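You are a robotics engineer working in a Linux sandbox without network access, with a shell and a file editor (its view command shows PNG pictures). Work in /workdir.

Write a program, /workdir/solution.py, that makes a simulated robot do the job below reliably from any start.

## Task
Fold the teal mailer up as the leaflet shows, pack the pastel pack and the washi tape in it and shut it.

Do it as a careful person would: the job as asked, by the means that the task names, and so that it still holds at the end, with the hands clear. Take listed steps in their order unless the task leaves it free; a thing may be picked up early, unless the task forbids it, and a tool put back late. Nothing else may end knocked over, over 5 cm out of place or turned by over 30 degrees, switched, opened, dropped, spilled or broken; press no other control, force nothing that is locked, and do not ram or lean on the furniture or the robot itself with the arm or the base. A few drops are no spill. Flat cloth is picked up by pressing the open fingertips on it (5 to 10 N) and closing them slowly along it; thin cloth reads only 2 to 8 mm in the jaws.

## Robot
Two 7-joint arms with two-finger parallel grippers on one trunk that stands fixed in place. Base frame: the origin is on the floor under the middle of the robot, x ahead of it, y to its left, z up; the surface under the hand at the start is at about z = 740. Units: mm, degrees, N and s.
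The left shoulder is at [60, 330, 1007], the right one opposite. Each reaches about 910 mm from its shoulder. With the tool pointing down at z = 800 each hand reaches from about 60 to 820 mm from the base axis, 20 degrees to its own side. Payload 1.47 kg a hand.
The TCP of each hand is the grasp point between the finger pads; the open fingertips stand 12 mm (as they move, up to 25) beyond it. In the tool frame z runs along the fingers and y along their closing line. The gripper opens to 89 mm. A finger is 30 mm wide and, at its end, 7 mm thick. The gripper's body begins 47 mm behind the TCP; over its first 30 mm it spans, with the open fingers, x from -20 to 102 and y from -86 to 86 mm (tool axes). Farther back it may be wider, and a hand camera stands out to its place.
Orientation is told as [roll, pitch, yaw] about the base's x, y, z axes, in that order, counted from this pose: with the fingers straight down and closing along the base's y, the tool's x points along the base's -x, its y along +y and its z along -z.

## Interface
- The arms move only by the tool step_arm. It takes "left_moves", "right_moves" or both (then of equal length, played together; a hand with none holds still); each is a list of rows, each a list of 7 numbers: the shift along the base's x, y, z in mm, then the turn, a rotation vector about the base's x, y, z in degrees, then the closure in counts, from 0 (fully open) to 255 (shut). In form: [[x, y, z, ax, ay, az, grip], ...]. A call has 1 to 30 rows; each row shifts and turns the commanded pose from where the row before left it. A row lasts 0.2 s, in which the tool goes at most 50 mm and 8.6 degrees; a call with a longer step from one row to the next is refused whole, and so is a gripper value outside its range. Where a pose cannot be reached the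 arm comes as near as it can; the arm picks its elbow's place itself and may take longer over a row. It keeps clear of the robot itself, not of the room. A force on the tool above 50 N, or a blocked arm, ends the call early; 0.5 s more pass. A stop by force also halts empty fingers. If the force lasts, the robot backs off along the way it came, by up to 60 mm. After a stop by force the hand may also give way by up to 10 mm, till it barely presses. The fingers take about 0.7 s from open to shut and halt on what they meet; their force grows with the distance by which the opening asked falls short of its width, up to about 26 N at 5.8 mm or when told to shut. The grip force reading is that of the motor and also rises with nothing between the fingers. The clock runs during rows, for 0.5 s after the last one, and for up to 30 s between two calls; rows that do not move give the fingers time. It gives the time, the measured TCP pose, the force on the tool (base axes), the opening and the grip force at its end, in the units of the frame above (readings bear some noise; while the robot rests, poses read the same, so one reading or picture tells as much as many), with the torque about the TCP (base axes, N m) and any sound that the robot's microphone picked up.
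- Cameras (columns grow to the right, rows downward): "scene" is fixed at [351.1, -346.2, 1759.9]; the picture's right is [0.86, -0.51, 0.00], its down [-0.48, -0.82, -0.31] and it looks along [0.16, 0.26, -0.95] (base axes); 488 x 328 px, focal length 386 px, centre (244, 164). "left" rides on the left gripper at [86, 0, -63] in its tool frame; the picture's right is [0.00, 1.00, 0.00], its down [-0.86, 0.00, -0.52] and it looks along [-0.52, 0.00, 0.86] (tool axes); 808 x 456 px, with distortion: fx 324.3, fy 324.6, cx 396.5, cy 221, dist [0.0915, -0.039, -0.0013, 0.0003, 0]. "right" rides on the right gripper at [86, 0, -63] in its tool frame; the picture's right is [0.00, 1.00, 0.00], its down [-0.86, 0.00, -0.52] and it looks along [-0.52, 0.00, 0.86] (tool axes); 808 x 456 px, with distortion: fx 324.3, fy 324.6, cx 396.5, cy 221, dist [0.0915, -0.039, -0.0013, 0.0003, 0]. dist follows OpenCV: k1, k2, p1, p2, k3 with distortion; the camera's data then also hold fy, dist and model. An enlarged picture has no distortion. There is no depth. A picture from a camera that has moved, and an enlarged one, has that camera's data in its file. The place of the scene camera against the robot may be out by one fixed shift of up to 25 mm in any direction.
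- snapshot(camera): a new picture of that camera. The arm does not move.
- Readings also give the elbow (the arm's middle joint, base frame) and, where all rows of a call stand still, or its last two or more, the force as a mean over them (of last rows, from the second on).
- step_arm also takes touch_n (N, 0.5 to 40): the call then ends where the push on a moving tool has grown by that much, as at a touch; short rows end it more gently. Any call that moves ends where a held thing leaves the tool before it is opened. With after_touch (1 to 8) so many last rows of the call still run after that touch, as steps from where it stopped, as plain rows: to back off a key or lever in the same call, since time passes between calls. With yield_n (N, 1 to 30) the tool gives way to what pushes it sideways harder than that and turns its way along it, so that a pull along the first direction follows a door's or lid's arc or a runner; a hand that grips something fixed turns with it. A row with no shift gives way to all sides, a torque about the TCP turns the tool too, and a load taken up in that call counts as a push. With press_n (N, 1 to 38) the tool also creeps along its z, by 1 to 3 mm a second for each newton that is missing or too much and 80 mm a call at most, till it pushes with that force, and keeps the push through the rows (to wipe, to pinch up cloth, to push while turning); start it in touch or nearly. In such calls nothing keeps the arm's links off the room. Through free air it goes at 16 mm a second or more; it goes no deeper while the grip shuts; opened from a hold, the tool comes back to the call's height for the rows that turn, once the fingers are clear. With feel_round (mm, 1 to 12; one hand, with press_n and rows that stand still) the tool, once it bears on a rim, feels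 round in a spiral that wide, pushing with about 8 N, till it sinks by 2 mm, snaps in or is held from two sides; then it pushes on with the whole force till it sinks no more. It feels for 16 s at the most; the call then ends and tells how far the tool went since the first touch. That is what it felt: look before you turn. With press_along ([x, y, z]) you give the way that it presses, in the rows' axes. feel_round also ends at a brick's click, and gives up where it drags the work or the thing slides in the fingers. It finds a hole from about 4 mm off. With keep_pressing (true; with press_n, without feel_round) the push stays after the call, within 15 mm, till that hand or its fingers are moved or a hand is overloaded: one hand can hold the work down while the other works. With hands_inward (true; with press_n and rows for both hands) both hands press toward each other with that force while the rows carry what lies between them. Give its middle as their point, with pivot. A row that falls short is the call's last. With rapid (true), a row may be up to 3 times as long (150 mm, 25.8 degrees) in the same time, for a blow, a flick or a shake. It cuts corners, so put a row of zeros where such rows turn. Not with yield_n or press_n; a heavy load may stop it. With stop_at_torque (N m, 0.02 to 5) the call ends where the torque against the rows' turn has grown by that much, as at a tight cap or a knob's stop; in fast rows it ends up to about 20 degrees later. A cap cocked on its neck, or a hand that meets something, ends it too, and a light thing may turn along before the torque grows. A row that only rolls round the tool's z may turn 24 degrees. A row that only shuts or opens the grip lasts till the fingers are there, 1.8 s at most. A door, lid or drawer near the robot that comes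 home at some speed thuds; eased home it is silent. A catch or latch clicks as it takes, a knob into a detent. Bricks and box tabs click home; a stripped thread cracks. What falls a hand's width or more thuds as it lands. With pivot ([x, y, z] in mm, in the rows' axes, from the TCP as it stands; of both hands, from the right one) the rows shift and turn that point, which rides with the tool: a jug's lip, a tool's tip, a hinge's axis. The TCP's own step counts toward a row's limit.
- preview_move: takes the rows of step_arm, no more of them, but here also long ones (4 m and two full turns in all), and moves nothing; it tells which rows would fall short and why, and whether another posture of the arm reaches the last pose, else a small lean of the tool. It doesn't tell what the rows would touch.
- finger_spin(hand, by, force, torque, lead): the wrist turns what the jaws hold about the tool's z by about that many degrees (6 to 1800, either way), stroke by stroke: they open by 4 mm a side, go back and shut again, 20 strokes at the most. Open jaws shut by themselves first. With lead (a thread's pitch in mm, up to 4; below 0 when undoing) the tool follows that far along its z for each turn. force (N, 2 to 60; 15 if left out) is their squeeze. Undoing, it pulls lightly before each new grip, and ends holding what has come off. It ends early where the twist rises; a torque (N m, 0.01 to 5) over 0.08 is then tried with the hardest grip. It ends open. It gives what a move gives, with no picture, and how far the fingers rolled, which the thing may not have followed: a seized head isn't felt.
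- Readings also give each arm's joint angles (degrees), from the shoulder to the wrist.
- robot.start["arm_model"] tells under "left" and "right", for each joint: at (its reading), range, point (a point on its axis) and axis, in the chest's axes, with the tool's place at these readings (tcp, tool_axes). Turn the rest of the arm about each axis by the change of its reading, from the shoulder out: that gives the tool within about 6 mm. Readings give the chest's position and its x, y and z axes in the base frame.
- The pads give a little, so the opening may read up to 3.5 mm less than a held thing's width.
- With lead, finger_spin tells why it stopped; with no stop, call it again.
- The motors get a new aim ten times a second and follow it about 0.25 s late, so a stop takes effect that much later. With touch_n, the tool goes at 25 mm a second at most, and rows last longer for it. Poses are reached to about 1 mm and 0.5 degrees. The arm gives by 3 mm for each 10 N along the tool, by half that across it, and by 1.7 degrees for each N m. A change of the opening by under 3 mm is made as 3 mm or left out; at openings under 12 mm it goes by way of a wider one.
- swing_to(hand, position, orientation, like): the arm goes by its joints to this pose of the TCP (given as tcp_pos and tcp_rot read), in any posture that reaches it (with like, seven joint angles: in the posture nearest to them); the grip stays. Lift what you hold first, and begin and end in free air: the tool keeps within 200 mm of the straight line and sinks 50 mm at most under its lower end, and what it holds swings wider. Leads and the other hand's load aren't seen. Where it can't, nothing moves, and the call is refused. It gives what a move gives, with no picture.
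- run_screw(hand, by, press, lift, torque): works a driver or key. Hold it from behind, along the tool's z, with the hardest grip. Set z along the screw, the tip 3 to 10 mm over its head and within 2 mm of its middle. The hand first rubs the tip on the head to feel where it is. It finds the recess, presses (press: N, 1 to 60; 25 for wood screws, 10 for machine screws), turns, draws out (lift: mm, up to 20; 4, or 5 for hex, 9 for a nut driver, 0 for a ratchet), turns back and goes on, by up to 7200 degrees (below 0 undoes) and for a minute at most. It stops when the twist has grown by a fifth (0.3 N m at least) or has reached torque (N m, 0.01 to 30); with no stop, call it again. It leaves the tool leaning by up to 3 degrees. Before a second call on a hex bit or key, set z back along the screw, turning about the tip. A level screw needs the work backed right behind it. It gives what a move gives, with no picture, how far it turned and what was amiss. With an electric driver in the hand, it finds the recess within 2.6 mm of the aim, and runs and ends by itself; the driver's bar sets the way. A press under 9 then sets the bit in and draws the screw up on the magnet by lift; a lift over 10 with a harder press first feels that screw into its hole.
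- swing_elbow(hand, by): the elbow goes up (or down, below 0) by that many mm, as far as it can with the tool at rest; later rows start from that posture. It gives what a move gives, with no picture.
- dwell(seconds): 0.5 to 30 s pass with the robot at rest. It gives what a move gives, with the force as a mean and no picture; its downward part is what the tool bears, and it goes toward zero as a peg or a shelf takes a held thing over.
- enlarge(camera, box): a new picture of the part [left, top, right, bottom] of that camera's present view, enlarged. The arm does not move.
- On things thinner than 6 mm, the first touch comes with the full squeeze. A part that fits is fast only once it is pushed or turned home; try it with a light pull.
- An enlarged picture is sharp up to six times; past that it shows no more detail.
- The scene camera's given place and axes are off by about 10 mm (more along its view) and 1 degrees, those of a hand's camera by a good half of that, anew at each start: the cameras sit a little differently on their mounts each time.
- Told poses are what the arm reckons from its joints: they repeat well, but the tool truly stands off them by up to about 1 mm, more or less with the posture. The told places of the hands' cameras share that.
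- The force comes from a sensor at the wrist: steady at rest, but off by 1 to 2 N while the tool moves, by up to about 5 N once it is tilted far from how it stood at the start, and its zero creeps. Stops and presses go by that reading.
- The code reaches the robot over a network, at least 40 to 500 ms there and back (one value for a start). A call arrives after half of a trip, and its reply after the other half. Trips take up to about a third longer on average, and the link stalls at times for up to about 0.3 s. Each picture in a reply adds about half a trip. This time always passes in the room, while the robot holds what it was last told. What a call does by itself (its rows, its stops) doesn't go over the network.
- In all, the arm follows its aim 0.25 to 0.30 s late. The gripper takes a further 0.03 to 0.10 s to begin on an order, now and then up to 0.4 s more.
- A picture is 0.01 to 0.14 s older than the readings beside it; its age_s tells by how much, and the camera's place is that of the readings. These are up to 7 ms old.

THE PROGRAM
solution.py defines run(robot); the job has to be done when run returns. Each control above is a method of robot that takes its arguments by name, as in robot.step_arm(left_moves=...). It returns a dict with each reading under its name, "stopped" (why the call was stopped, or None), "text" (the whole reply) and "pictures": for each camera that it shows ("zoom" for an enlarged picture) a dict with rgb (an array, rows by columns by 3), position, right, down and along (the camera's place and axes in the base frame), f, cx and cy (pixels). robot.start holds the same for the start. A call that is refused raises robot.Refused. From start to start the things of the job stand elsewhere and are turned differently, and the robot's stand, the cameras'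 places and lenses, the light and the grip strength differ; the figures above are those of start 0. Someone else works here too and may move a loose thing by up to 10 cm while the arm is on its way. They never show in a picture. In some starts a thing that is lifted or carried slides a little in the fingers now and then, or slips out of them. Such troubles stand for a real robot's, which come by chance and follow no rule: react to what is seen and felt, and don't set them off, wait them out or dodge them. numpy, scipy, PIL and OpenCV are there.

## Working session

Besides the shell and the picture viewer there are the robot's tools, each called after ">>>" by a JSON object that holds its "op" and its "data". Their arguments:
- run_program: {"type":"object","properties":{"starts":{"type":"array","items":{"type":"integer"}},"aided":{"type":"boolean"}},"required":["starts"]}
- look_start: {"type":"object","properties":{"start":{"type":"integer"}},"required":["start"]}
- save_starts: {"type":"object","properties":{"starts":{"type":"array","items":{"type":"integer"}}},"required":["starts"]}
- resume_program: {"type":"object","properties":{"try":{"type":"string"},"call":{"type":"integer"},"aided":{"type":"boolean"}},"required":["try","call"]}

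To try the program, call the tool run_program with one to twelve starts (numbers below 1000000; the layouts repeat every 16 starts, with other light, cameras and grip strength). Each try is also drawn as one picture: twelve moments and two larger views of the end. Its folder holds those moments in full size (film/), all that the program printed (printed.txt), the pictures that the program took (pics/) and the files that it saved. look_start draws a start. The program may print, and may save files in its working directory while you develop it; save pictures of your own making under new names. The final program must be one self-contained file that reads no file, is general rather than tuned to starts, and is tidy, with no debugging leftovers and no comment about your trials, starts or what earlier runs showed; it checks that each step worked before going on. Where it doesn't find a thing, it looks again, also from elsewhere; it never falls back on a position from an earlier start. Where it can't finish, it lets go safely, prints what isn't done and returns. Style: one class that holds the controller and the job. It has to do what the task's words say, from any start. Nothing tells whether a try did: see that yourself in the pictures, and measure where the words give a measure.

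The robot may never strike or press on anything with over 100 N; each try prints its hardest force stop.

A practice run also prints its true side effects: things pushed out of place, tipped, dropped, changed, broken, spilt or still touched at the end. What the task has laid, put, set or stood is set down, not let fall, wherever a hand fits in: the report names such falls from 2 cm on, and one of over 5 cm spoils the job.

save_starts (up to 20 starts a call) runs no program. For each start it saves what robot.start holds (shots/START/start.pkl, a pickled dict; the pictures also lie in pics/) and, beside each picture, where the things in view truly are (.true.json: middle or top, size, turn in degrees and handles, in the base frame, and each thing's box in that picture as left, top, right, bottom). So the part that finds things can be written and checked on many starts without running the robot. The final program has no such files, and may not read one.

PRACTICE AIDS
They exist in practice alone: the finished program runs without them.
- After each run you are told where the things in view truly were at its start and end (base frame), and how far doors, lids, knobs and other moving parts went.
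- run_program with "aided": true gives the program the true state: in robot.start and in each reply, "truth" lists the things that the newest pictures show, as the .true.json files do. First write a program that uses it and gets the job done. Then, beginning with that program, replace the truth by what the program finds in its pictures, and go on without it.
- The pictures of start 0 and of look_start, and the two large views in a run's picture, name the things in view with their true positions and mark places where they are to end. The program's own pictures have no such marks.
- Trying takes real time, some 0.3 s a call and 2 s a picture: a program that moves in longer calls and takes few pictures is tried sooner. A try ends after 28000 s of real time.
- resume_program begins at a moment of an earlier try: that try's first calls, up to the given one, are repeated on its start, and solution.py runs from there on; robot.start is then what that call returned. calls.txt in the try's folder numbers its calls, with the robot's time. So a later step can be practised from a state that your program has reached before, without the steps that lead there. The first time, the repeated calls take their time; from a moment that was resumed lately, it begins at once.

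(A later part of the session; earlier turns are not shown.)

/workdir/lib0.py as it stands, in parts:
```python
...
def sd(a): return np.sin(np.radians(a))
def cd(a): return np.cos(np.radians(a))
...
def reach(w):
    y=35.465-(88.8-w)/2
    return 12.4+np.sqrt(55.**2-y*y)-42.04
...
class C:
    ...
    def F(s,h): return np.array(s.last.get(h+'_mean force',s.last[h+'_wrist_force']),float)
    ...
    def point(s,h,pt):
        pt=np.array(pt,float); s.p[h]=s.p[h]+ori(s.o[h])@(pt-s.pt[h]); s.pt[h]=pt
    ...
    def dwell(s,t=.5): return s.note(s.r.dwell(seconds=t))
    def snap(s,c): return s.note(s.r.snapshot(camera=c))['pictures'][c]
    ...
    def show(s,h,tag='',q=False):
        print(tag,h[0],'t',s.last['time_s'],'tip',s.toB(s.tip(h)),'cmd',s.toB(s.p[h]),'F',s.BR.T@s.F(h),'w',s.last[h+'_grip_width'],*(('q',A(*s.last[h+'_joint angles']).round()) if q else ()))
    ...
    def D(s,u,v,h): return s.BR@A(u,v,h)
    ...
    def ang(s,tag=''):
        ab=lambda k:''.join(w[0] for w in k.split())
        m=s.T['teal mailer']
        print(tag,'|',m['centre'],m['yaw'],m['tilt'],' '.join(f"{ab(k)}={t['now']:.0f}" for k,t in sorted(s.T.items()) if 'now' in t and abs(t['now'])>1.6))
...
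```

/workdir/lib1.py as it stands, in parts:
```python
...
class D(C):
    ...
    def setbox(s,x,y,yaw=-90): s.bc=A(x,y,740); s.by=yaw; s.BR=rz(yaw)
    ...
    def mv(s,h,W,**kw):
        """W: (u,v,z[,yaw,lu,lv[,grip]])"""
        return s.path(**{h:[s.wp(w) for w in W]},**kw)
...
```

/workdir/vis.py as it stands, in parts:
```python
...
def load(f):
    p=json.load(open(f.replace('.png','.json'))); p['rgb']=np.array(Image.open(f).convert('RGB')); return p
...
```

```bash
cd /workdir && cat lib2.py lib3.py lib4.py e16.py
```

```text
    def hold2(s,h,u,v,yaw,lv=0,d=10,z=2.5,w=88.8):
        o=s.Ob(yaw,0,lv); p=s.B(u,v,z+15*sd(abs(lv)))
        s.point(h,(0,0,reach(w))); r=p-A(60,-SG[h]*330,0); r[2]=0; r*=.5/np.linalg.norm(r)
        s.path(**{h:[(p+A(0,0,60),o,counts(w)),(p+A(0,0,15),)]})
        s.path(**{h:[(p+A(0,0,2),),(p-(r+A(0,0,1))*d,)]},step=7,quiet=True)
    def up(s,h,z=100):
        s.point(h,(0,0,TIP)); p=s.tip(h); s.path(**{h:[(p+A(0,0,4),),(A(p[0],p[1],740+z),)]},quiet=True)
    def front(s,X):
        h='right'; w=60; u=65; s.point(h,(0,w/2,reach(w))); R=186.5; ln=35; Y=-270
        def at(th,ins,off=0): return (u,61.5-R*cd(th)+ins*sd(ln)-off,R*sd(th)-ins*cd(ln))
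        s.mv2([(-115,100,90,180,0,0,0)]*2,[(u+40,-40,90,Y,0,-10,counts(w)),(*at(0,-30,15),Y,0,-ln)])
        s.hold2('left',-115,100,180,d=13); s.show('left','',1)
        s.mv(h,[at(0,18,15),at(0,18,3)],step=15); s.show(h,'',1); s.ang()
        s.mv(h,[at(t,18+t/55*8) for t in np.linspace(0,55,13)]); s.show(h); s.ang()
        p=s.p[h].copy(); 
        s.point(h,(0,0,reach(2.5))); s.go(h,p+s.D(0,cd(ln),sd(ln))*1.25,None,255,step=7); s.setgrip(h,255); s.show(h,'pinched'); s.ang()
        s.point(h,(0,0,reach(2.5)+63.5-26))
        dr=0
        def arc(t,a): return (u,61.5-(123-dr)*cd(t),1.5+(123-dr)*sd(t),Y,0,a-90)
        s.mv(h,[arc(t,t) for t in np.linspace(55,84,8)]); s.show(h,84,1); s.ang('V')
        for k in range(6):
            if s.F(h)[2]>7: break
            s.rel(h,(0,0,-1.5),quiet=True); dr+=1.5; s.show(h)
        s.point('left',(0,0,TIP)); s.mv('left',[(-115,104,14),(-125,140,60),(-260,150,160,150,0,0)]); s.show(h); s.ang()
        s.mv(h,[arc(t,90+max(t-100,0)/4) for t in np.linspace(84,132,10)]); s.show(h,110,1); s.ang('V')
        s.dwell(3.5)
        s.mv(h,[arc(t,np.interp(t,(80,100,132),(55,75,98))) for t in np.linspace(132,80,12)]); s.show(h); s.ang()
        dr=0
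        s.mv(h,[(u,61.5-140*cd(t),3+123*sd(t),Y,0,np.interp(t,(0,45),(0,-35))) for t in np.linspace(75,50,5)]); s.show(h,'down'); s.ang()
        s.mv(h,[(u,61.5-140*cd(t),3+123*sd(t),Y,0,np.interp(t,(0,45),(0,-35))) for t in np.linspace(45,0,8)]); s.show(h,'down'); s.ang()
        s.setbox(X,s.bc[1]); s.mv(h,[(u,-61.5,2.5)],step=20); s.ang('placed')
        s.mv(h,[(u,-61.5,2.5,Y,0,32)]); s.show(h,'over',1); s.ang(); s.dwell(3.5)
        s.mv(h,[(u,-61.5,2.5,Y,0,-10)]); s.show(h); s.ang('front done')
    def grab(s,k,u=65,lv=-10,lu=0):
        h=HAND[k]; s.point(h,(0,0,reach(2.5)+63.5-26)); Y=-k*270
        s.mv(h,[(k*(u+90),-61.5+sd(lv)*60,90,Y,k*lu,lv,counts(40)),(k*u,-61.5+sd(lv)*60,62),(k*u,-61.5,2.5)]); s.setgrip(h,255); s.show(h,'grab',1); s.ang()
    def drop(s,k,u=65,lv=-10):
        h=HAND[k]; s.setgrip(h,counts(40)); p=s.toB(s.p[h]); s.mv(h,[(p[0],p[1]+sd(lv)*60,62),(k*(u+90),p[1]+sd(lv)*60,90)]); s.ang('dropped')
    def ear(s,k,sv):
        h=HAND[k]; s.point(h,(0,0,TIP)); z=28; vh,top=(77,155) if sv>0 else (68,152)
        def at(a,r=40): return (k*(95.5+r*cd(a)+6*sd(a)),sv*(vh-r*sd(a)+16*np.clip(2*cd(a),-1,1)),z,-k*(180+(sv>0)*40*np.clip((a-50)/70,0,1)),k*45,0)
        s.mv(h,[(k*190,sv*115,75,-k*180,k*45,0,255),(k*175,sv*115,z),(k*135,sv*115,z)]+[at(a) for a in np.linspace(0,top,15)]); s.show(h,top); s.ang()
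        s.dwell(3)
        s.mv(h,[at(a) for a in np.linspace(top,70,7)]+[(k*190,at(70)[1],75)]); s.ang('ear done')
    def flap(s,k):
        a=HAND[-k]; h=HAND[k]; s.point(a,(0,0,reach(2.5)+63.5-26)); s.point(h,(0,0,TIP)); u=s.toB(s.p[a])[0]; v=-50
        s.mv(a,[(u,-61.5,66,k*270,-k*8,0)]); s.ang('lifted')
        s.mv(h,[(k*235,-110,90,-k*180,k*45,0,255),(k*205,-100,14),(k*205,v,14)]); s.show(h,'under',1); s.ang()
        s.mv(a,[(u,-61.5,2.5)],step=20); s.ang('lowered')
        def at(b,o): return (k*(98+135*cd(b)-o+4),v+b/2,135*sd(b)-o-4)
        s.mv(h,[at(28,24),at(36,21),at(45,18),(k*156,-20,86),(k*130,-10,88),(k*104,0,86)]); s.show(h); s.ang()
        s.mv(h,[(k*78,0,85)],step=8); s.show(h); s.ang()
        s.dwell(2)
        s.mv(h,[(k*102,0,92),(k*160,0,100),(k*190,0,150)]); s.ang('flap done')
    def fing(s,u,v,z,w,*o): return (u,v,z-TIP+reach(w),*(o or (None,0,0)),counts(w))
    def earpress(s,k):
        h=HAND[k]; s.point(h,(0,0,TIP)); u=k*97
        s.mv(h,[s.fing(u,6,100,75,-k*270,0,0),s.fing(u,6,74,75)]); s.ang('above')
        for w,v,z in((75,6,66),(62,2,62),(46,0,57),(34,0,52),(24,0,44)):
            s.mv(h,[s.fing(u,v,z,w)],quiet=True); s.show(h,w); s.ang()
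    def roll(s,k,tilt=10):
        h=HAND[k]; s.point(h,(0,0,TIP))
        def f(u,z,w,t=0):
            d=TIP-reach(w)
            return (k*(u+w/2*cd(t)+d*sd(t)),-5,z+w/2*sd(t)-d*cd(t),0,-k*t,0,counts(w))
        s.mv(h,[f(195,160,60),f(195,94,60),f(150,94,60),f(68,96,60),f(48,84,60),f(42,68,60),f(43,55,60),f(44,40,60)]); s.show(h,'',1); s.ang()
        r=s.mv(h,[f(50,26,56,tilt/2),f(53,22,56,tilt),f(62,14,47,tilt),f(69,11,40,tilt)],quiet=True); s.show(h); s.ang()
        for W in([f(76,12,32,tilt)],[f(82,13,24,tilt)],[f(87,13,16,tilt/2)],[f(91,12,6)]*3):
            r=s.mv(h,W,quiet=True); s.show(h); s.ang()
            if r['stopped'] or np.linalg.norm(s.F(h))>25: raise RuntimeError('roll')
        s.setgrip(h,counts(40)); s.mv(h,[f(74,90,40)]); s.ang()
    def seat(s,k):
        h=HAND[k]; s.point(h,(0,0,TIP))
        s.mv(h,[(k*94,-5,90,0,0,0,255),(k*94,-5,72),(k*94,-5,63),(k*94,-5,55)],quiet=True); s.show(h); s.ang()
        s.mv(h,[(k*94,-5,110)]); s.ang('seated')
    def swing(s,h,p,yaw,j7):
        s.note(s.r.swing_to(hand=h,position=[float(x) for x in p],orientation=[0,0,yaw],like=[50,-15,-30,120,-8,75,j7])); s.sync(h); s.show(h,'swung',1)
    def corner(s,k):
        h=HAND[k]; s.point(h,(0,0,TIP))
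        s.mv(h,[(k*190,20,220,-k*270,k*45,0,counts(50)),(k*150,61.5,211),(k*70,61.5,131)]); s.setgrip(h,255); s.show(h,'corner',1); s.ang()
    def uncorner(s,k):
        h=HAND[k]; s.setgrip(h,counts(50)); s.mv(h,[(k*150,61.5,211)]); s.ang('uncorner')
    def tuck(s,k):
        h=HAND[k]; s.point(h,(0,0,TIP)); u=k*20
        def at(t,r=44): return (u,61.5-r*sd(t)+6.5*np.clip(3*cd(t),-1,1),183.5+r*cd(t)+1.25*sd(t))
        s.mv(h,[(k*150,0,275,-k*270,0,0,255),(u,90,275),(u,85,227)]+[at(t) for t in np.linspace(0,90,8)]); s.show(h,90,1); s.ang()
        s.mv(h,[at(t) for t in np.linspace(100,148,5)]); s.show(h,148); s.ang(); s.dwell(3)
        s.mv(h,[at(t) for t in np.linspace(140,70,6)]+[(k*180,0,240)]); s.ang('tuck done')
    def wing(s,k,top=150):
        h=HAND[k]; s.point(h,(0,0,TIP)); z=118
        def at(a,r=40): return (k*(87.5+r*cd(a)+5*sd(a)),61.5-6*cd(a)-r*sd(a)+16*np.clip(2*cd(a),-1,1),z)
        s.mv(h,[(k*190,95,170,-k*180,k*60,0,255),(k*170,95,z),(k*128,95,z)]+[at(a) for a in np.linspace(0,90,8)]); s.show(h,90,1); s.ang()
        s.mv(h,[at(a) for a in np.linspace(100,top,6)]); s.show(h,top); s.ang(); s.dwell(3)
        s.mv(h,[at(a) for a in np.linspace(top,70,7)]+[(k*190,at(70)[1],150)]); s.ang('wing done')
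    def shut(s):
        a,b='right','left'; s.point(a,(0,0,TIP)); w=50; s.point(b,(0,0,reach(w)))
        def at(l,d=80): return (0,61.5-d*cd(l)+15+1.25*sd(l),64+d*sd(l)+1.25*cd(l))
        s.mv(b,[(-150,0,230,200,0,0,counts(w)),(0,100,230,180,0,0),(0,95,144)]); s.show(b,'',1)
        s.mv(a,[(100,-100,150,-270,0,-20,255),(0,-95,70,-270,0,-40),(0,-85,22),(0,-67.5,22)]); s.show(a,'',1); s.ang()
        s.mv(b,[at(l) for l in np.linspace(90,55,6)]); s.show(b,55); s.ang()
        s.mv(a,[(0,-105,30),(0,-105,84)]); s.ang()
        s.mv(b,[at(l) for l in np.linspace(55,33,5)]); s.show(b,33); s.ang()
        s.mv(a,[(0,-56,84)],step=10); s.show(a); s.ang(); s.snap('scene')
        s.mv(b,[at(l) for l in np.linspace(33,20,4)]); s.show(b,20); s.ang()
        s.mv(a,[(0,-100,90),(100,-100,150)]); s.ang()
        for l in (12,6,0,-3):
            s.mv(b,[at(l)]); s.show(b,l); s.ang()
            if np.linalg.norm(s.F(b))>20: break
        s.dwell(3); s.mv(b,[at(5),at(15),(0,0,160)],step=8); s.ang('open?'); s.dwell(5); s.ang()
def run(robot):
    c=D(robot); c.setbox(480,43); c.snap('scene'); c.point('right',(0,0,reach(2.5)+63.5-26))
    c.drop(1,u=55,lv=0); c.corner(1); c.tuck(-1); c.snap('scene'); c.wing(-1); c.mv('left',[(-190,-70,150,270,-8,0)]); c.grab(-1,u=55,lv=0,lu=8); c.uncorner(1); c.wing(1); c.snap('scene')
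    c.drop(-1,u=55,lv=0); c.shut(); c.snap('scene')
```

```bash
cd /workdir && cat lib0.py lib1.py lib2.py lib3.py lib4.py e16.py > solution.py && python -c "import ast;ast.parse(open('solution.py').read())" && cat vis.py mont.py topv.py; ls runs | tail -3
```

```text
import numpy as np, cv2, json
from PIL import Image
def load(f):
    p=json.load(open(f.replace('.png','.json'))); p['rgb']=np.array(Image.open(f).convert('RGB')); return p
def proj(p,X):
    d=np.asarray(X,float)-np.array(p['position'])
    z=d@np.array(p['along']); x=d@np.array(p['right'])/z; y=d@np.array(p['down'])/z
    if p.get('dist') is not None:
        k1,k2,p1,p2,k3=p['dist']; r2=np.minimum(x*x+y*y,2.6); k=1+k1*r2+k2*r2*r2+k3*r2**3
        x,y=x*k+2*p1*x*y+p2*(r2+2*x*x), y*k+p1*(r2+2*y*y)+2*p2*x*y
    u=p['f']*x+p['cx']; v=p.get('fy',p['f'])*y+p['cy']
    return np.stack([np.where(z>1,u,-1e4),np.where(z>1,v,-1e4)],-1)
def rect(p,O,U,V,ur,vr,s=2,grid=10):
    us=np.arange(ur[0],ur[1],1/s); vs=np.arange(vr[1],vr[0],-1/s)
    X=np.array(O)+us[None,:,None]*np.array(U)+vs[:,None,None]*np.array(V)
    m=proj(p,X).astype(np.float32)
    im=cv2.remap(p['rgb'],m[...,0],m[...,1],cv2.INTER_CUBIC)
    if grid:
        o=im.copy()
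        for u in range(int(np.ceil(ur[0]/grid))*grid,int(ur[1]),grid):
            x=int(round((u-ur[0])*s)); cv2.line(o,(x,0),(x,im.shape[0]),(255,0,0) if u%50==0 else (255,255,0),1)
        for v in range(int(np.ceil(vr[0]/grid))*grid,int(vr[1]),grid):
            y=int(round((vr[1]-v)*s)); cv2.line(o,(0,y),(im.shape[1],y),(255,0,0) if v%50==0 else (255,255,0),1)
        im=cv2.addWeighted(im,.7,o,.3,0)
        for u in range(int(np.ceil(ur[0]/50))*50,int(ur[1]),50): cv2.putText(im,str(u),(int((u-ur[0])*s),12),0,.4,(255,255,255))
        for v in range(int(np.ceil(vr[0]/50))*50,int(vr[1]),50): cv2.putText(im,str(v),(0,int((vr[1]-v)*s)),0,.4,(255,255,255))
    return im
import sys,glob
from PIL import Image, ImageDraw
# usage: mont.py out cols scale files...
out,cols,sc=sys.argv[1],int(sys.argv[2]),float(sys.argv[3]); fs=sys.argv[4:]
ims=[Image.open(f).convert('RGB') for f in fs]
w=int(max(i.width for i in ims)*sc);h=int(max(i.height for i in ims)*sc)
W=Image.new('RGB',(w*cols,h*((len(ims)+cols-1)//cols)))
for k,(i,f) in enumerate(zip(ims,fs)):
    s=min(w/i.width,h/i.height); i=i.resize((int(i.width*s),int(i.height*s)),Image.LANCZOS)
    d=ImageDraw.Draw(i); d.rectangle([0,0,100,12],fill='black'); d.text((2,0),f.split('/')[-1],fill='yellow')
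    W.paste(i,((k%cols)*w,(k//cols)*h))
W.save(out)
import vis,numpy as np,cv2,sys
from PIL import Image
for i in range(16):
    p=vis.load(f'shots/{i}/pics/000_scene.png')
    im=vis.rect(p,(0,0,740),(0,-1,0),(1,0,0),(-700,700),(100,1200),s=.35,grid=0)
    for x in range(200,1200,100):
        y=int((1200-x)*.35); cv2.line(im,(0,y),(490,y),(255,0,0) if x in(400,800) else (255,255,0),1) if x in (200,400,800) else cv2.line(im,(235,y),(255,y),(255,255,0),1)
    for yy in range(-600,700,200): cv2.line(im,(int((700+yy)*.35),370),(int((700+yy)*.35),385),(255,0,0),1)
    Image.fromarray(im).save(f'pics/top{i:02d}.png')
037_start6
038_start6
039_start6
```

>>> {"op": "resume_program", "data": {"try": "runs/039_start6", "call": 111, "aided": true}}

```text
start 6: the program ran to its end; ended at 361 s after 44 calls; force stops 0; side effects: none; picture: runs/040_start6/film.png
truly, at the start (base frame, mm): teal mailer middle [578.0, 28.0, 741.0], turned -54.0 degrees; pastel pack middle [531.0, 381.0, 749.0], turned 167.0 degrees; teal mailer inside top [582.0, 30.0, 743.0], turned -54.0 degrees; washi tape middle [543.0, -285.0, 749.0], turned -82.0 degrees; teal mailer right front ear middle [577.0, -125.0, 741.0], turned to -0.0 degrees (shut 90.0, open 0.0); teal mailer right inner wall middle [697.0, -132.0, 741.0], turned to 0.0 degrees (shut 90.0, open 0.0); teal mailer right wall top middle [676.0, -105.0, 741.0], turned to 0.0 degrees (shut 90.0, open 0.0); teal mailer left inner wall middle [460.0, 189.0, 741.0], turned to 0.0 degrees (shut 90.0, open 0.0); teal mailer right outer wall middle [656.0, -77.0, 741.0], turned to 0.0 degrees (shut 90.0, open 0.0); teal mailer left wall top middle [481.0, 161.0, 741.0], turned to 0.0 degrees (shut 90.0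, open 0.0); teal mailer left outer wall middle [501.0, 133.0, 741.0], turned to 0.0 degrees (shut 90.0, open 0.0); teal mailer left back ear middle [580.0, 181.0, 741.0], turned to 0.0 degrees (shut 90.0, open 0.0); teal mailer front wall middle [504.0, -27.0, 741.0], turned to 0.0 degrees (shut 90.0, open 0.0); teal mailer left front ear middle [432.0, 72.0, 741.0], turned to -0.0 degrees (shut 90.0, open 0.0); teal mailer left lid wing middle [662.0, 227.0, 741.0], turned to 0.0 degrees (shut 90.0, open 0.0); teal mailer right back ear middle [725.0, -16.0, 741.0], turned to 0.0 degrees (shut 90.0, open 0.0)
truly, at the end (base frame, mm): teal mailer middle [401.0, 45.0, 741.0], turned -90.0 degrees; pastel pack middle [531.0, 381.0, 749.0], turned 167.0 degrees; teal mailer inside top [405.0, 45.0, 743.0], turned -90.0 degrees; washi tape middle [543.0, -285.0, 749.0], turned -82.0 degrees; teal mailer lid middle [447.0, 45.0, 863.0], turned to 13.6 degrees (shut 90.0, open 0.0); teal mailer tuck flap middle [404.0, 45.0, 918.0], turned to 81.1 degrees (shut 90.0, open 0.0); teal mailer right lid wing middle [424.0, -45.0, 858.0], turned to 84.5 degrees (shut 90.0, open 0.0); teal mailer right wall top middle [401.0, -51.0, 805.0], turned to 88.4 degrees (shut 90.0, open 0.0); teal mailer left lid wing middle [424.0, 133.0, 858.0], turned to 87.7 degrees (shut 90.0, open 0.0); teal mailer right front ear middle [367.0, -50.0, 772.0], turned to 89.5 degrees (shut 90.0, open 0.0); teal mailer right inner wall middle [401.0, -47.0, 774.0], turned to 90.9 degrees (shut 90.0, open 0.0); teal mailer right outer wall middle [401.0, -54.0, 773.0], turned to 89.6 degrees (shut 90.0, open 0.0); teal mailer back wall middle [462.0, 45.0, 773.0], turned to 90.9 degrees (shut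 90.0, open 0.0); teal mailer right back ear middle [435.0, -51.0, 771.0], turned to 89.6 degrees (shut 90.0, open 0.0); teal mailer front wall middle [340.0, 45.0, 773.0], turned to 90.1 degrees (shut 90.0, open 0.0); teal mailer left wall top middle [401.0, 140.0, 804.0], turned to 92.7 degrees (shut 90.0, open 0.0)
truly, parts that move: teal mailer right front ear turns from 90 (shut) to 0 (open) degrees: -0 at the start, -0 to 93 on the way, 89.5 at the end; teal mailer right inner wall turns from 90 (shut) to 0 (open) degrees: 0 at the start, 0 to 104.2 on the way, 90.9 at the end; teal mailer right wall top turns from 90 (shut) to 0 (open) degrees: 0 at the start, 0 to 99.1 on the way, 88.4 at the end; teal mailer left inner wall turns from 90 (shut) to 0 (open) degrees: 0 at the start, 0 to 105 on the way, 86 at the end; teal mailer right outer wall turns from 90 (shut) to 0 (open) degrees: 0 at the start, 0 to 90.5 on the way, 89.6 at the end; teal mailer left wall top turns from 90 (shut) to 0 (open) degrees: 0 at the start, 0 to 99.5 on the way, 92.7 at the end; teal mailer left outer wall turns from 90 (shut) to 0 (open) degrees: 0 at the start, -0.6 to 90.4 on the way, 89.6 at the end; teal mailer left back ear turns from 90 (shut) to 0 (open) degrees: 0 at the start, 0 to 90.2 on the way, 89.6 at the end
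  21.5 118. ] F [-0.8  0.6  1. ] w 0.0 q [  5.  15.  -7. 129.  71.  68. -50.]
 t288 | d [ 1. -2.  2.] dy 1.0 tilt 0 llw=86 rlw=2 tf=82
150 l t 289.8 tip [-54.6  28.8 119.6] cmd [-55.4  30.7 118. ] F [-0.9 -1.7  1.1] w 0.0
 t290 | d [-1.  1.  2.] dy 0.0 tilt 0 llw=153
wing done t296 | d [-2.  1.  2.] dy 0.0 tilt 0 llw=88 rlw=-0
grab l t 303.4 tip [-54.1 -62.4   4.7] cmd [-55.  -61.5   2.5] F [ 0.8 -0.   0.9] w 2.9 q [ 12.   6.  18. 142.  11.  29. 111.]
 t303 | d [-2. -1.  2.] dy 0.0 tilt 0 
uncorner t306 | d [-2. -2.  2.] dy 0.0 tilt 0 
90 r t 311.8 tip [ 93.7  21.5 116.9] cmd [ 92.5  21.5 118. ] F [ 1.9  1.4 -0.6] w 0.0 q [ 33.  18. -24. 127.  83.  66. -49.]
 t312 | d [-2. -2.  3.] dy 0.0 tilt 2 rlw=82
150 r t 313.7 tip [ 55.2  30.3 118.1] cmd [ 55.4  30.7 118. ] F [ 2.1 -0.8 -0.3] w 0.0
 t314 | d [-3.  0.  2.] dy 1.0 tilt 0 l=-2 rlw=147
wing done t320 | d [-2. -1.  2.] dy 0.0 tilt 0 rlw=85
dropped t324 | d [-2. -1.  1.] dy 0.0 tilt 0 
 l t 327.9 tip [  0.8  93.4 146.4] cmd [ -0.  95. 144.] F [ 0.4 -0.7  0.7] w 50.0 q [19. 26. 13. 93. -7. 62. 33.]
 r t 333.1 tip [  0.1 -67.4  22.2] cmd [ -0.  -67.5  22. ] F [0.2 0.1 0.5] w 0.0 q [-59. -44. 118. 139.  -3.   2. 166.]
 t333 | d [-2.  0.  1.] dy 0.0 tilt 0 
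55 l t 335.0 tip [  0.4  30.4 132.6] cmd [ -0.   31.6 130.2] F [-0.5  1.6  2.9] w 50.0
 t335 | d [-2.  0.  2.] dy 0.0 tilt 0 bw=91 l=33
 t336 | d [ -1. -26.   1.] dy 0.0 tilt 0 l=16
33 l t 338.2 tip [  0.8   8.  110.7] cmd [  0.   10.1 108.6] F [ 0.4 -0.4  1.3] w 50.0
 t338 | d [ -2. -55.   1.] dy 0.0 tilt 0 
 r t 340.0 tip [ -0.4 -55.5  84.4] cmd [  0. -56.  84.] F [ 0.2 -2.3  0.3] w 0.0
 t340 | d [ -2. -60.   2.] dy 0.0 tilt 0 l=6 tf=88
  off left 10.5 0.7
20 l t 341.9 tip [  0.5   6.6 101.8] cmd [ 0.   1.8 92.5] F [0.2 8.6 8.2] w 50.0
 t342 | d [ -2. -67.   1.] dy 0.0 tilt 0 l=4 tf=90
 t344 | d [ -2. -73.   1.] dy 0.0 tilt 0 l=9 tf=81
12 l t 344.7 tip [-0.  -3.4 83.1] cmd [-0.  -1.5 81.9] F [ 0.5 -0.1  0.8] w 50.0
 t345 | d [ -2. -75.   1.] dy 0.0 tilt 0 l=13
6 l t 345.7 tip [ 0.6 -4.1 76.8] cmd [-0.  -2.9 73.6] F [ 0.8 -0.   3.8] w 50.0
 t346 | d [ -2. -78.   1.] dy 0.0 tilt 0 
  off left 10.3 0.5
0 l t 346.6 tip [ 0.8 -3.  75.5] cmd [-0.  -3.5 65.2] F [-2.1 -1.2 14.7] w 50.0
 t347 | d [ -2. -78.   2.] dy 0.0 tilt 1 
  off left 14.0 0.5
-3 l t 347.6 tip [ 1.  -1.5 74.9] cmd [-0.  -3.5 61.1] F [-3.  -1.4 21.2] w 50.0
 t348 | d [ -2. -78.   4.] dy 0.0 tilt 2 l=16
open? t355 | d [ -2. -79.   1.] dy 0.0 tilt 0 l=14
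 t361 | d [ -2. -79.   1.] dy 0.0 tilt 0
```

```bash
cd /workdir && head -20 runs/040_start6/printed.txt; ls runs/040_start6/pics; cat runs/040_start6/calls.txt | tail -46 | cut -c1-80
```

```text
dropped t258 | d [-1. -1.  1.] dy 0.0 tilt 0 bw=90 fw=90 lbe=90 lfe=90 low=90 lwt=93 rbe=90 rfe=90 riw=91 row=90 rwt=89
corner r t 261.8 tip [ 70.3  61.6 130.4] cmd [ 70.   61.5 131. ] F [ 0.1 -0.2 -0.2] w 2.9 q [ 44.  19. -28. 117.  70.  56.  60.]
 t262 | d [-1.  0.  2.] dy 0.0 tilt 0 
90 l t 273.0 tip [-19.6  17.3 189.1] cmd [-20.   17.5 184.8] F [0.1 2.5 4. ] w 0.0 q [ 25.   8.   7. 109.  -1.  62. 122.]
 t273 | d [-1. -2.  2.] dy 1.0 tilt 0 
  off left 5.6 0.4
148 l t 274.7 tip [-18.   29.  151.3] cmd [-20.   31.7 146.8] F [ 1.  -2.8  5. ] w 0.0
 t275 | d [-1.  1.  3.] dy 0.0 tilt 1 
tuck done t282 | d [-2.  0.  2.] dy 0.0 tilt 0 
90 l t 287.8 tip [-92.5  20.8 119.6] cmd [-92.5  21.5 118. ] F [-0.8  0.6  1. ] w 0.0 q [  5.  15.  -7. 129.  71.  68. -50.]
 t288 | d [ 1. -2.  2.] dy 1.0 tilt 0 llw=86 rlw=2 tf=82
150 l t 289.8 tip [-54.6  28.8 119.6] cmd [-55.4  30.7 118. ] F [-0.9 -1.7  1.1] w 0.0
 t290 | d [-1.  1.  2.] dy 0.0 tilt 0 llw=153
wing done t296 | d [-2.  1.  2.] dy 0.0 tilt 0 llw=88 rlw=-0
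grab l t 303.4 tip [-54.1 -62.4   4.7] cmd [-55.  -61.5   2.5] F [ 0.8 -0.   0.9] w 2.9 q [ 12.   6.  18. 142.  11.  29. 111.]
 t303 | d [-2. -1.  2.] dy 0.0 tilt 0 
uncorner t306 | d [-2. -2.  2.] dy 0.0 tilt 0 
90 r t 311.8 tip [ 93.7  21.5 116.9] cmd [ 92.5  21.5 118. ] F [ 1.9  1.4 -0.6] w 0.0 q [ 33.  18. -24. 127.  83.  66. -49.]
 t312 | d [-2. -2.  3.] dy 0.0 tilt 2 rlw=82
150 r t 313.7 tip [ 55.2  30.3 118.1] cmd [ 55.4  30.7 118. ] F [ 2.1 -0.8 -0.3] w 0.0
147_scene.json
147_scene.png
148_scene.json
148_scene.png
159_scene.json
159_scene.png
175_scene.json
175_scene.png
185_scene.json
185_scene.png
196_scene.json
196_scene.png
110 253.9 s step_arm
111 254.1 s snapshot
112 254.4 s snapshot
113 255.9 s step_arm
114 257.7 s step_arm
115 260.4 s step_arm
116 261.8 s step_arm
117 268.6 s step_arm
118 273.0 s step_arm
119 274.7 s step_arm
120 278.4 s dwell
121 281.6 s step_arm
122 281.8 s snapshot
123 287.8 s step_arm
124 289.8 s step_arm
125 293.5 s dwell
126 296.3 s step_arm
127 299.9 s step_arm
128 302.1 s step_arm
129 303.4 s step_arm
130 304.8 s step_arm
131 306.1 s step_arm
132 311.8 s step_arm
133 313.7 s step_arm
134 317.4 s dwell
135 320.2 s step_arm
136 320.4 s snapshot
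137 321.9 s step_arm
138 323.7 s step_arm
139 327.9 s step_arm
140 333.1 s step_arm
141 335.0 s step_arm
142 336.4 s step_arm
143 338.2 s step_arm
144 340.0 s step_arm
145 340.2 s snapshot
146 341.9 s step_arm
147 343.8 s step_arm
148 344.7 s step_arm
149 345.7 s step_arm
150 346.6 s step_arm
151 347.6 s step_arm
152 351.3 s dwell
153 354.9 s step_arm
154 360.6 s dwell
155 360.8 s snapshot
```

View /workdir/runs/040_start6/film.png

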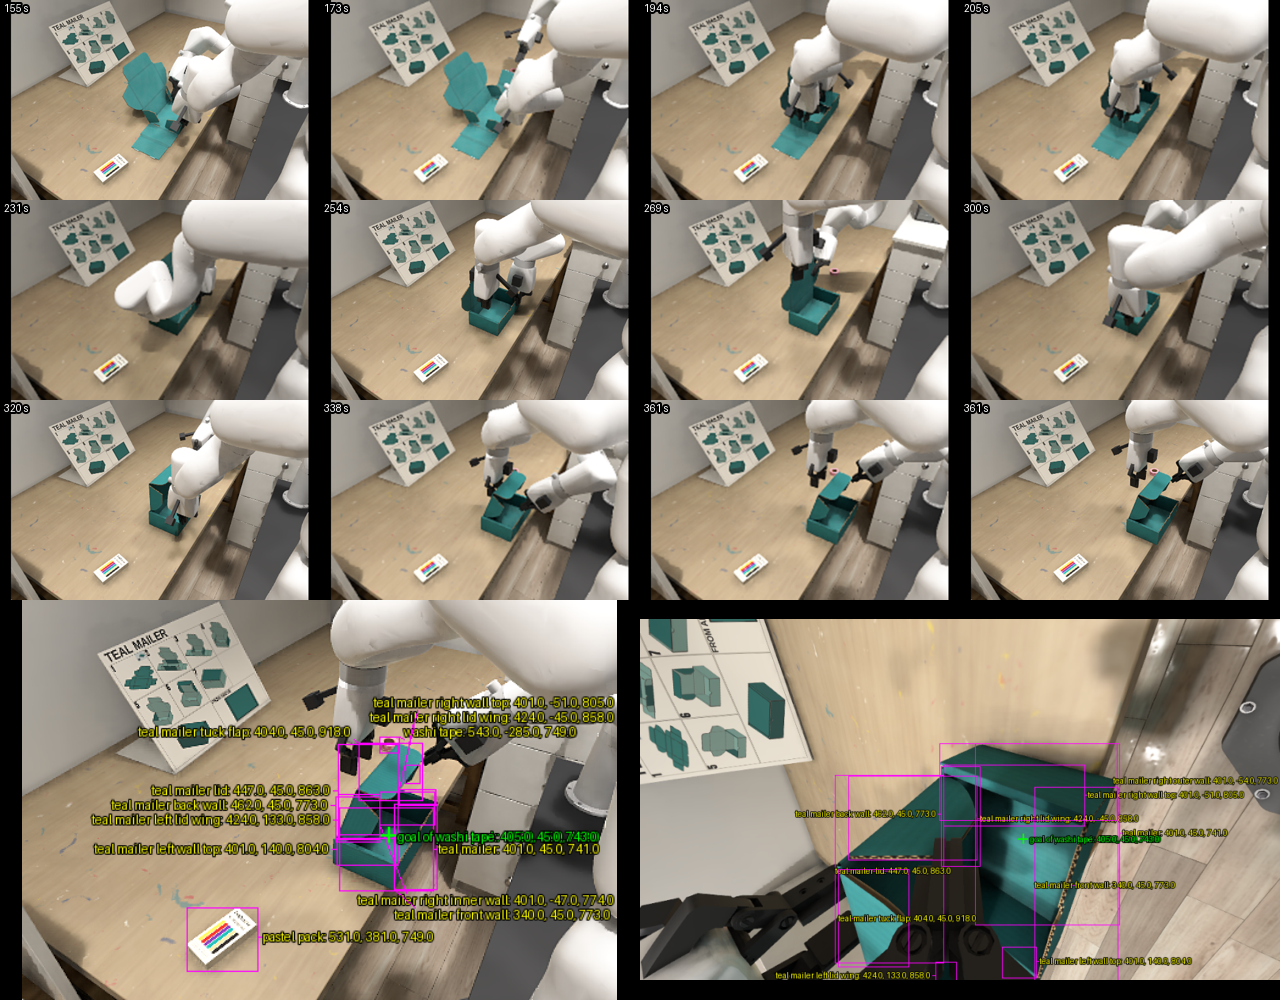

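```bash
cd /workdir && cat > e17.py <<'EOF'
def run(robot):
    s=D(robot); s.setbox(480,43); s.snap('scene'); s.ang()
    print([(j['range']) for j in robot.start['arm_model']['left']['joints']] if 'arm_model' in robot.start else '')
    a,b='right','left'; w=50; s.point(b,(0,0,reach(w)))
    s.o[a][0]=-270
    def at(l,d=80): return (0,61.5-d*cd(l)+15+1.25*sd(l),64+d*sd(l)+1.25*cd(l))
    s.mv(a,[(0,-68,14,-270,0,-48)]); s.show(a,'',1)
    s.mv(b,[at(l) for l in np.linspace(90,50,6)]); s.show(b,50); s.ang()
    for l in (46,42,38):
        s.mv(b,[at(l)]); s.show(b,l); s.ang()
    s.snap('scene')
    s.mv(a,[(0,-105,30),(0,-105,84)]); s.ang()
    s.mv(b,[at(32)]); s.show(b,32); s.ang()
    s.mv(a,[(0,-58,84)],step=10); s.show(a); s.ang(); s.snap('scene')
    s.mv(b,[at(l) for l in np.linspace(32,20,4)]); s.show(b,20); s.ang()
    s.mv(a,[(0,-100,90),(100,-100,150)]); s.ang()
    for l in (12,6,0,-3):
        s.mv(b,[at(l)]); s.show(b,l); s.ang()
        if np.linalg.norm(s.F(b))>20: break
    s.dwell(3); s.mv(b,[at(5),at(15),(0,0,160)],step=8); s.ang('open?'); s.dwell(5); s.ang(); s.snap('scene')
EOF
cat lib0.py lib1.py lib2.py lib3.py lib4.py e17.py > solution.py; python - <<'EOF'
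import pickle
d=pickle.load(open('/workdir/shots/6/start.pkl','rb'))
print(d['arm_model']['left'])
EOF
```

```text
{'at': [69.69, -28.03, -48.06, 119.82, -20.78, 80.39, -151.17], 'range': [[-175.0, 175.0], [-116.0, 118.0], [-175.0, 175.0], [-3.0, 181.0], [-175.0, 175.0], [-95.0, 178.0], [-175.0, 175.0]], 'point': [[60.0, 330.0, 0.0], [60.0, 330.0, 0.0], [12.2, 459.1, 258.6], [59.6, 443.6, 275.1], [379.3, 299.1, 289.6], [379.3, 299.1, 289.6], [446.0, 262.5, 192.6]], 'axis': [[0.0, 0.0, -1.0], [0.9378, 0.3471, 0.0], [0.1631, -0.4406, -0.8827], [0.3989, 0.8478, -0.3495], [-0.864, 0.4752, 0.1665], [0.4819, 0.8762, 0.0003], [-0.0005, -0.0001, 1.0]], 'slides': [False, False, False, False, False, False, False], 'tcp': [446.0, 262.5, 42.8], 'tool_axes': [[-1.0, -0.0003, -0.0005], [-0.0003, 1.0, 0.0001], [0.0005, 0.0001, -1.0]]}
```

>>> {"op": "resume_program", "data": {"try": "runs/040_start6", "call": 140, "aided": true}}

```text
start 6: the program crashed; ended at 333 s after 1 calls; force stops 0; side effects: none; picture: runs/041_start6/film.png
truly, at the start (base frame, mm): teal mailer middle [578.0, 28.0, 741.0], turned -54.0 degrees; pastel pack middle [531.0, 381.0, 749.0], turned 167.0 degrees; teal mailer inside top [582.0, 30.0, 743.0], turned -54.0 degrees; washi tape middle [543.0, -285.0, 749.0], turned -82.0 degrees; teal mailer right front ear middle [577.0, -125.0, 741.0], turned to -0.0 degrees (shut 90.0, open 0.0); teal mailer right inner wall middle [697.0, -132.0, 741.0], turned to 0.0 degrees (shut 90.0, open 0.0); teal mailer right wall top middle [676.0, -105.0, 741.0], turned to 0.0 degrees (shut 90.0, open 0.0); teal mailer left inner wall middle [460.0, 189.0, 741.0], turned to 0.0 degrees (shut 90.0, open 0.0); teal mailer right outer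 wall middle [656.0, -77.0, 741.0], turned to 0.0 degrees (shut 90.0, open 0.0); teal mailer left wall top middle [481.0, 161.0, 741.0], turned to 0.0 degrees (shut 90.0, open 0.0); teal mailer left outer wall middle [501.0, 133.0, 741.0], turned to 0.0 degrees (shut 90.0, open 0.0); teal mailer left back ear middle [580.0, 181.0, 741.0], turned to 0.0 degrees (shut 90.0, open 0.0); teal mailer front wall middle [504.0, -27.0, 741.0], turned to 0.0 degrees (shut 90.0, open 0.0); teal mailer left front ear middle [432.0, 72.0, 741.0], turned to -0.0 degrees (shut 90.0, open 0.0); teal mailer left lid wing middle [662.0, 227.0, 741.0], turned to 0.0 degrees (shut 90.0, open 0.0); teal mailer right back ear middle [725.0, -16.0, 741.0], turned to 0.0 degrees (shut 90.0, open 0.0)
truly, at the end (base frame, mm): teal mailer middle [480.0, 45.0, 741.0], turned -90.0 degrees; pastel pack middle [531.0, 381.0, 749.0], turned 167.0 degrees; teal mailer inside top [484.0, 45.0, 743.0], turned -90.0 degrees; washi tape middle [543.0, -285.0, 749.0], turned -82.0 degrees; teal mailer front wall middle [419.0, 45.0, 773.0], turned to 90.0 degrees (shut 90.0, open 0.0); teal mailer lid middle [544.0, 45.0, 864.0], turned to -1.1 degrees (shut 90.0, open 0.0); teal mailer tuck flap middle [519.0, 45.0, 929.0], turned to 82.1 degrees (shut 90.0, open 0.0); teal mailer right front ear middle [446.0, -50.0, 772.0], turned to 89.5 degrees (shut 90.0, open 0.0); teal mailer left front ear middle [446.0, 140.0, 772.0], turned to 89.5 degrees (shut 90.0, open 0.0); teal mailer right lid wing middle [521.0, -44.0, 866.0], turned to 84.6 degrees (shut 90.0, open 0.0); teal mailer left lid wing middle [521.0, 133.0, 866.0], turned to 87.8 degrees (shut 90.0, open 0.0); teal mailer right inner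 wall middle [480.0, -47.0, 774.0], turned to 90.7 degrees (shut 90.0, open 0.0); teal mailer left inner wall middle [480.0, 136.0, 773.0], turned to 86.2 degrees (shut 90.0, open 0.0); teal mailer right wall top middle [480.0, -50.0, 805.0], turned to 88.6 degrees (shut 90.0, open 0.0); teal mailer right outer wall middle [480.0, -54.0, 773.0], turned to 89.6 degrees (shut 90.0, open 0.0); teal mailer left wall top middle [480.0, 140.0, 804.0], turned to 93.1 degrees (shut 90.0, open 0.0)
truly, parts that move: teal mailer right front ear turns from 90 (shut) to 0 (open) degrees: -0 at the start, -0 to 89.5 on the way, 89.5 at the end; teal mailer right inner wall turns from 90 (shut) to 0 (open) degrees: 0 at the start, 0 to 90.7 on the way, 90.7 at the end; teal mailer right wall top turns from 90 (shut) to 0 (open) degrees: 0 at the start, 0 to 88.7 on the way, 88.6 at the end; teal mailer left inner wall turns from 90 (shut) to 0 (open) degrees: 0 at the start, 0 to 86.2 on the way, 86.2 at the end; teal mailer right outer wall turns from 90 (shut) to 0 (open) degrees: 0 at the start, 0 to 89.6 on the way, 89.6 at the end; teal mailer left wall top turns from 90 (shut) to 0 (open) degrees: 0 at the start, 0 to 93.4 on the way, 93.1 at the end; teal mailer left outer wall turns from 90 (shut) to 0 (open) degrees: 0 at the start, 0 to 89.6 on the way, 89.6 at the end; teal mailer left back ear turns from 90 (shut) to 0 (open) degrees: 0 at the start, 0 to 89.6 on the way, 89.5 at the end
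 t333 | d [-2.  0.  1.] dy 0.0 tilt 0 bw=89 fw=90 lbe=90 lfe=90 liw=86 llw=88 low=90 lwt=93 riw=91 rlw=85 row=90 rwt=89 tf=82
Traceback (most recent call last):
  File "solution.py", line 307, in run
    print([(j['range']) for j in robot.start['arm_model']['left']['joints']] if 'arm_model' in robot.start else '')
                                 ~~~~~~~~~~~~~~~~~~~~~~~~~~~~~~~~^^^^^^^^^^
KeyError: 'joints'
```

```bash
cd /workdir && sed -i '/arm_model/d' e17.py && cat lib0.py lib1.py lib2.py lib3.py lib4.py e17.py > solution.py
```

```text
(no output)
```

>>> {"op": "resume_program", "data": {"try": "runs/040_start6", "call": 140, "aided": true}}

```text
start 6: the program ran to its end; ended at 363 s after 21 calls; force stops 0; side effects: swap box lid is still touched; picture: runs/042_start6/film.png
truly, at the start (base frame, mm): teal mailer middle [578.0, 28.0, 741.0], turned -54.0 degrees; pastel pack middle [531.0, 381.0, 749.0], turned 167.0 degrees; teal mailer inside top [582.0, 30.0, 743.0], turned -54.0 degrees; washi tape middle [543.0, -285.0, 749.0], turned -82.0 degrees; teal mailer right front ear middle [577.0, -125.0, 741.0], turned to -0.0 degrees (shut 90.0, open 0.0); teal mailer right inner wall middle [697.0, -132.0, 741.0], turned to 0.0 degrees (shut 90.0, open 0.0); teal mailer right wall top middle [676.0, -105.0, 741.0], turned to 0.0 degrees (shut 90.0, open 0.0); teal mailer left inner wall middle [460.0, 189.0, 741.0], turned to 0.0 degrees (shut 90.0, open 0.0); teal mailer right outer wall middle [656.0, -77.0, 741.0], turned to 0.0 degrees (shut 90.0, open 0.0); teal mailer left wall top middle [481.0, 161.0, 741.0], turned to 0.0 degrees (shut 90.0, open 0.0); teal mailer left outer wall middle [501.0, 133.0, 741.0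], turned to 0.0 degrees (shut 90.0, open 0.0); teal mailer left back ear middle [580.0, 181.0, 741.0], turned to 0.0 degrees (shut 90.0, open 0.0); teal mailer front wall middle [504.0, -27.0, 741.0], turned to 0.0 degrees (shut 90.0, open 0.0); teal mailer left front ear middle [432.0, 72.0, 741.0], turned to -0.0 degrees (shut 90.0, open 0.0); teal mailer left lid wing middle [662.0, 227.0, 741.0], turned to 0.0 degrees (shut 90.0, open 0.0); teal mailer right back ear middle [725.0, -16.0, 741.0], turned to 0.0 degrees (shut 90.0, open 0.0)
truly, at the end (base frame, mm): teal mailer middle [467.0, 44.0, 741.0], turned -81.0 degrees; pastel pack middle [531.0, 381.0, 749.0], turned 167.0 degrees; washi tape middle [543.0, -285.0, 749.0], turned -82.0 degrees; teal mailer lid middle [469.0, 44.0, 818.0], turned to 75.6 degrees (shut 90.0, open 0.0); teal mailer back wall middle [528.0, 53.0, 773.0], turned to 91.2 degrees (shut 90.0, open 0.0); teal mailer tuck flap middle [395.0, 33.0, 810.0], turned to 65.5 degrees (shut 90.0, open 0.0); teal mailer right lid wing middle [476.0, -43.0, 796.0], turned to 88.7 degrees (shut 90.0, open 0.0); teal mailer right wall top middle [482.0, -50.0, 805.0], turned to 88.5 degrees (shut 90.0, open 0.0); teal mailer front wall middle [407.0, 35.0, 773.0], turned to 90.8 degrees (shut 90.0, open 0.0); teal mailer left lid wing middle [450.0, 130.0, 796.0], turned to 88.7 degrees (shut 90.0, open 0.0); teal mailer left wall top middle [453.0, 138.0, 804.0], turned to 92.9 degrees (shut 90.0, open 0.0); teal mailer right outer wall middle [482.0, -53.0, 773.0], turned to 89.6 degrees (shut 90.0, open 0.0); teal mailer left outer wall middle [453.0, 141.0, 773.0], turned to 89.6 degrees (shut 90.0, open 0.0); teal mailer right front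 ear middle [449.0, -55.0, 771.0], turned to 89.6 degrees (shut 90.0, open 0.0)
truly, parts that move: teal mailer right front ear turns from 90 (shut) to 0 (open) degrees: -0 at the start, -0 to 89.6 on the way, 89.6 at the end; teal mailer right inner wall turns from 90 (shut) to 0 (open) degrees: 0 at the start, 0 to 90.8 on the way, 90.8 at the end; teal mailer right wall top turns from 90 (shut) to 0 (open) degrees: 0 at the start, 0 to 88.6 on the way, 88.5 at the end; teal mailer left inner wall turns from 90 (shut) to 0 (open) degrees: 0 at the start, 0 to 0 on the way, 0 at the end; teal mailer right outer wall turns from 90 (shut) to 0 (open) degrees: 0 at the start, 0 to 89.6 on the way, 89.6 at the end; teal mailer left wall top turns from 90 (shut) to 0 (open) degrees: 0 at the start, 0 to 93.1 on the way, 92.9 at the end; teal mailer left outer wall turns from 90 (shut) to 0 (open) degrees: 0 at the start, 0 to 89.6 on the way, 89.6 at the end; teal mailer left back ear turns from 90 (shut) to 0 (open) degrees: 0 at the start, 0 to 0 on the way, 0 at the end
 t333 | d [-2.  0.  1.] dy 0.0 tilt 0 bw=89 fw=90 llw=88 low=90 lwt=93 riw=91 rlw=85 row=90 rwt=89 tf=82
 r t 334.6 tip [  0.2 -67.8  13.8] cmd [ -0. -68.  14.] F [ 0.3 -0.   0. ] w 0.0 q [-52. -56. 117. 140.   1.  -2. 172.]
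50 l t 336.5 tip [ -0.2  26.4 127.2] cmd [ -0.   26.  126.1] F [0.5 0.8 2.9] w 50.0
 t336 | d [-2. -2.  2.] dy 0.0 tilt 1 bw=91 l=35 rlw=86
46 l t 337.6 tip [ -0.3  22.1 123.2] cmd [ -0.   21.8 122.4] F [0.2 1.5 3. ] w 50.0
 t338 | d [-2. -2.  2.] dy 0.0 tilt 1 l=40
42 l t 338.5 tip [ -0.2  19.  119.6] cmd [ -0.   17.9 118.5] F [0.7 1.1 3. ] w 50.0
 t338 | d [-2. -2.  2.] dy 0.0 tilt 1 l=44
38 l t 339.5 tip [ -0.1  14.3 114.7] cmd [  0.   14.2 114.2] F [0.1 1.3 2.3] w 50.0
 t340 | d [-2. -2.  2.] dy 0.0 tilt 1 l=49
 t342 | d [-1. -5.  1.] dy 0.0 tilt 0 
32 l t 342.7 tip [ -0.1  10.4 108.9] cmd [  0.    9.3 107.5] F [0.2 0.4 3.3] w 50.0
 t343 | d [-1. -5.  1.] dy 0.0 tilt 0 l=53 rlw=88
 r t 344.5 tip [  0.4 -59.2  81.9] cmd [  0. -58.  84.] F [ 1.2 -3.3 -4. ] w 0.0
 t344 | d [-1. -6.  1.] dy 0.0 tilt 0 l=48 tf=108
  off left 19.9 1.0
20 l t 346.4 tip [  0.4  11.2 110. ] cmd [ 0.   1.8 92.5] F [-3.4  5.6 25.9] w 52.9
 t346 | d [-1. -6.  1.] dy 0.0 tilt 0 l=51 tf=106
  # ['stopped in row 5 (left hand): the held thing left the tool; the commanded pose is now the measured one']
 t348 | d [ -0. -12.   1.] dy 9.0 tilt 0 l=66 tf=66
12 l t 349.4 tip [ 0.6 -0.6 84.4] cmd [-0.  -1.5 81.9] F [0.3 0.1 3. ] w 50.0
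 t349 | d [ -0. -12.   1.] dy 9.0 tilt 0 l=73
6 l t 350.3 tip [ 0.8 -2.2 75.5] cmd [-0.  -2.9 73.6] F [ 1.1 -1.3  2.8] w 50.0
 t350 | d [ -0. -12.   1.] dy 9.0 tilt 0 l=81
0 l t 351.3 tip [ 1.4 -2.9 69.9] cmd [-0.  -3.5 65.2] F [ 0.8 -2.3  8.8] w 50.4
 t351 | d [ -0. -12.   1.] dy 9.0 tilt 0 l=85 tf=64
  off left 7.8 0.3
-3 l t 352.3 tip [ 1.5 -2.9 68.6] cmd [-0.  -3.5 61.1] F [-0.5 -5.3 14.3] w 51.1
 t352 | d [ -0. -12.   1.] dy 9.0 tilt 0 tf=60
  # ['stopped in row 4 (left hand): the held thing left the tool; the commanded pose is now the measured one']
open? t357 | d [ -1. -13.   1.] dy 9.0 tilt 0 l=76 tf=65
 t363 | d [ -1. -13.   1.] dy 9.0 tilt 0
```

```bash
cd /workdir && cat > e17.py <<'EOF'
def run(robot):
    s=D(robot); s.setbox(478,43); s.snap('scene'); s.ang()
    a,b='right','left'; w=50; s.point(b,(0,0,reach(w)))
    s.o[a][0]=-270
    def at(l,d=80): return (0,61.5-d*cd(l)+15+1.25*sd(l),64+d*sd(l)+1.25*cd(l))
    s.mv(a,[(0,-66,14,-270,0,-48)]); s.show(a,'',1)
    s.mv(b,[at(l) for l in np.linspace(90,36,8)]); s.show(b,36); s.ang()
    s.mv(a,[(0,-105,30),(0,-105,92)]); s.ang()
    s.mv(b,[at(30)]); s.show(b,30); s.ang()
    s.mv(a,[(0,-52,92)],step=10); s.show(a); s.ang(); s.snap('scene')
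    s.mv(b,[at(l) for l in np.linspace(30,21,4)]); s.show(b,20); s.show(a); s.ang()
    s.mv(a,[(0,-100,100),(100,-100,150)]); s.ang()
    for l in (12,6,0,-3,-6):
        s.mv(b,[at(l,100)]); s.show(b,l); s.ang()
        if np.linalg.norm(s.F(b))>20: break
    s.dwell(3); s.mv(b,[at(5,100),at(15,100),(0,0,160)],step=8); s.ang('open?'); s.dwell(5); s.ang(); s.dwell(15); s.ang(); s.snap('scene')
EOF
cat lib0.py lib1.py lib2.py lib3.py lib4.py e17.py > solution.py
```

```text
(no output)
```

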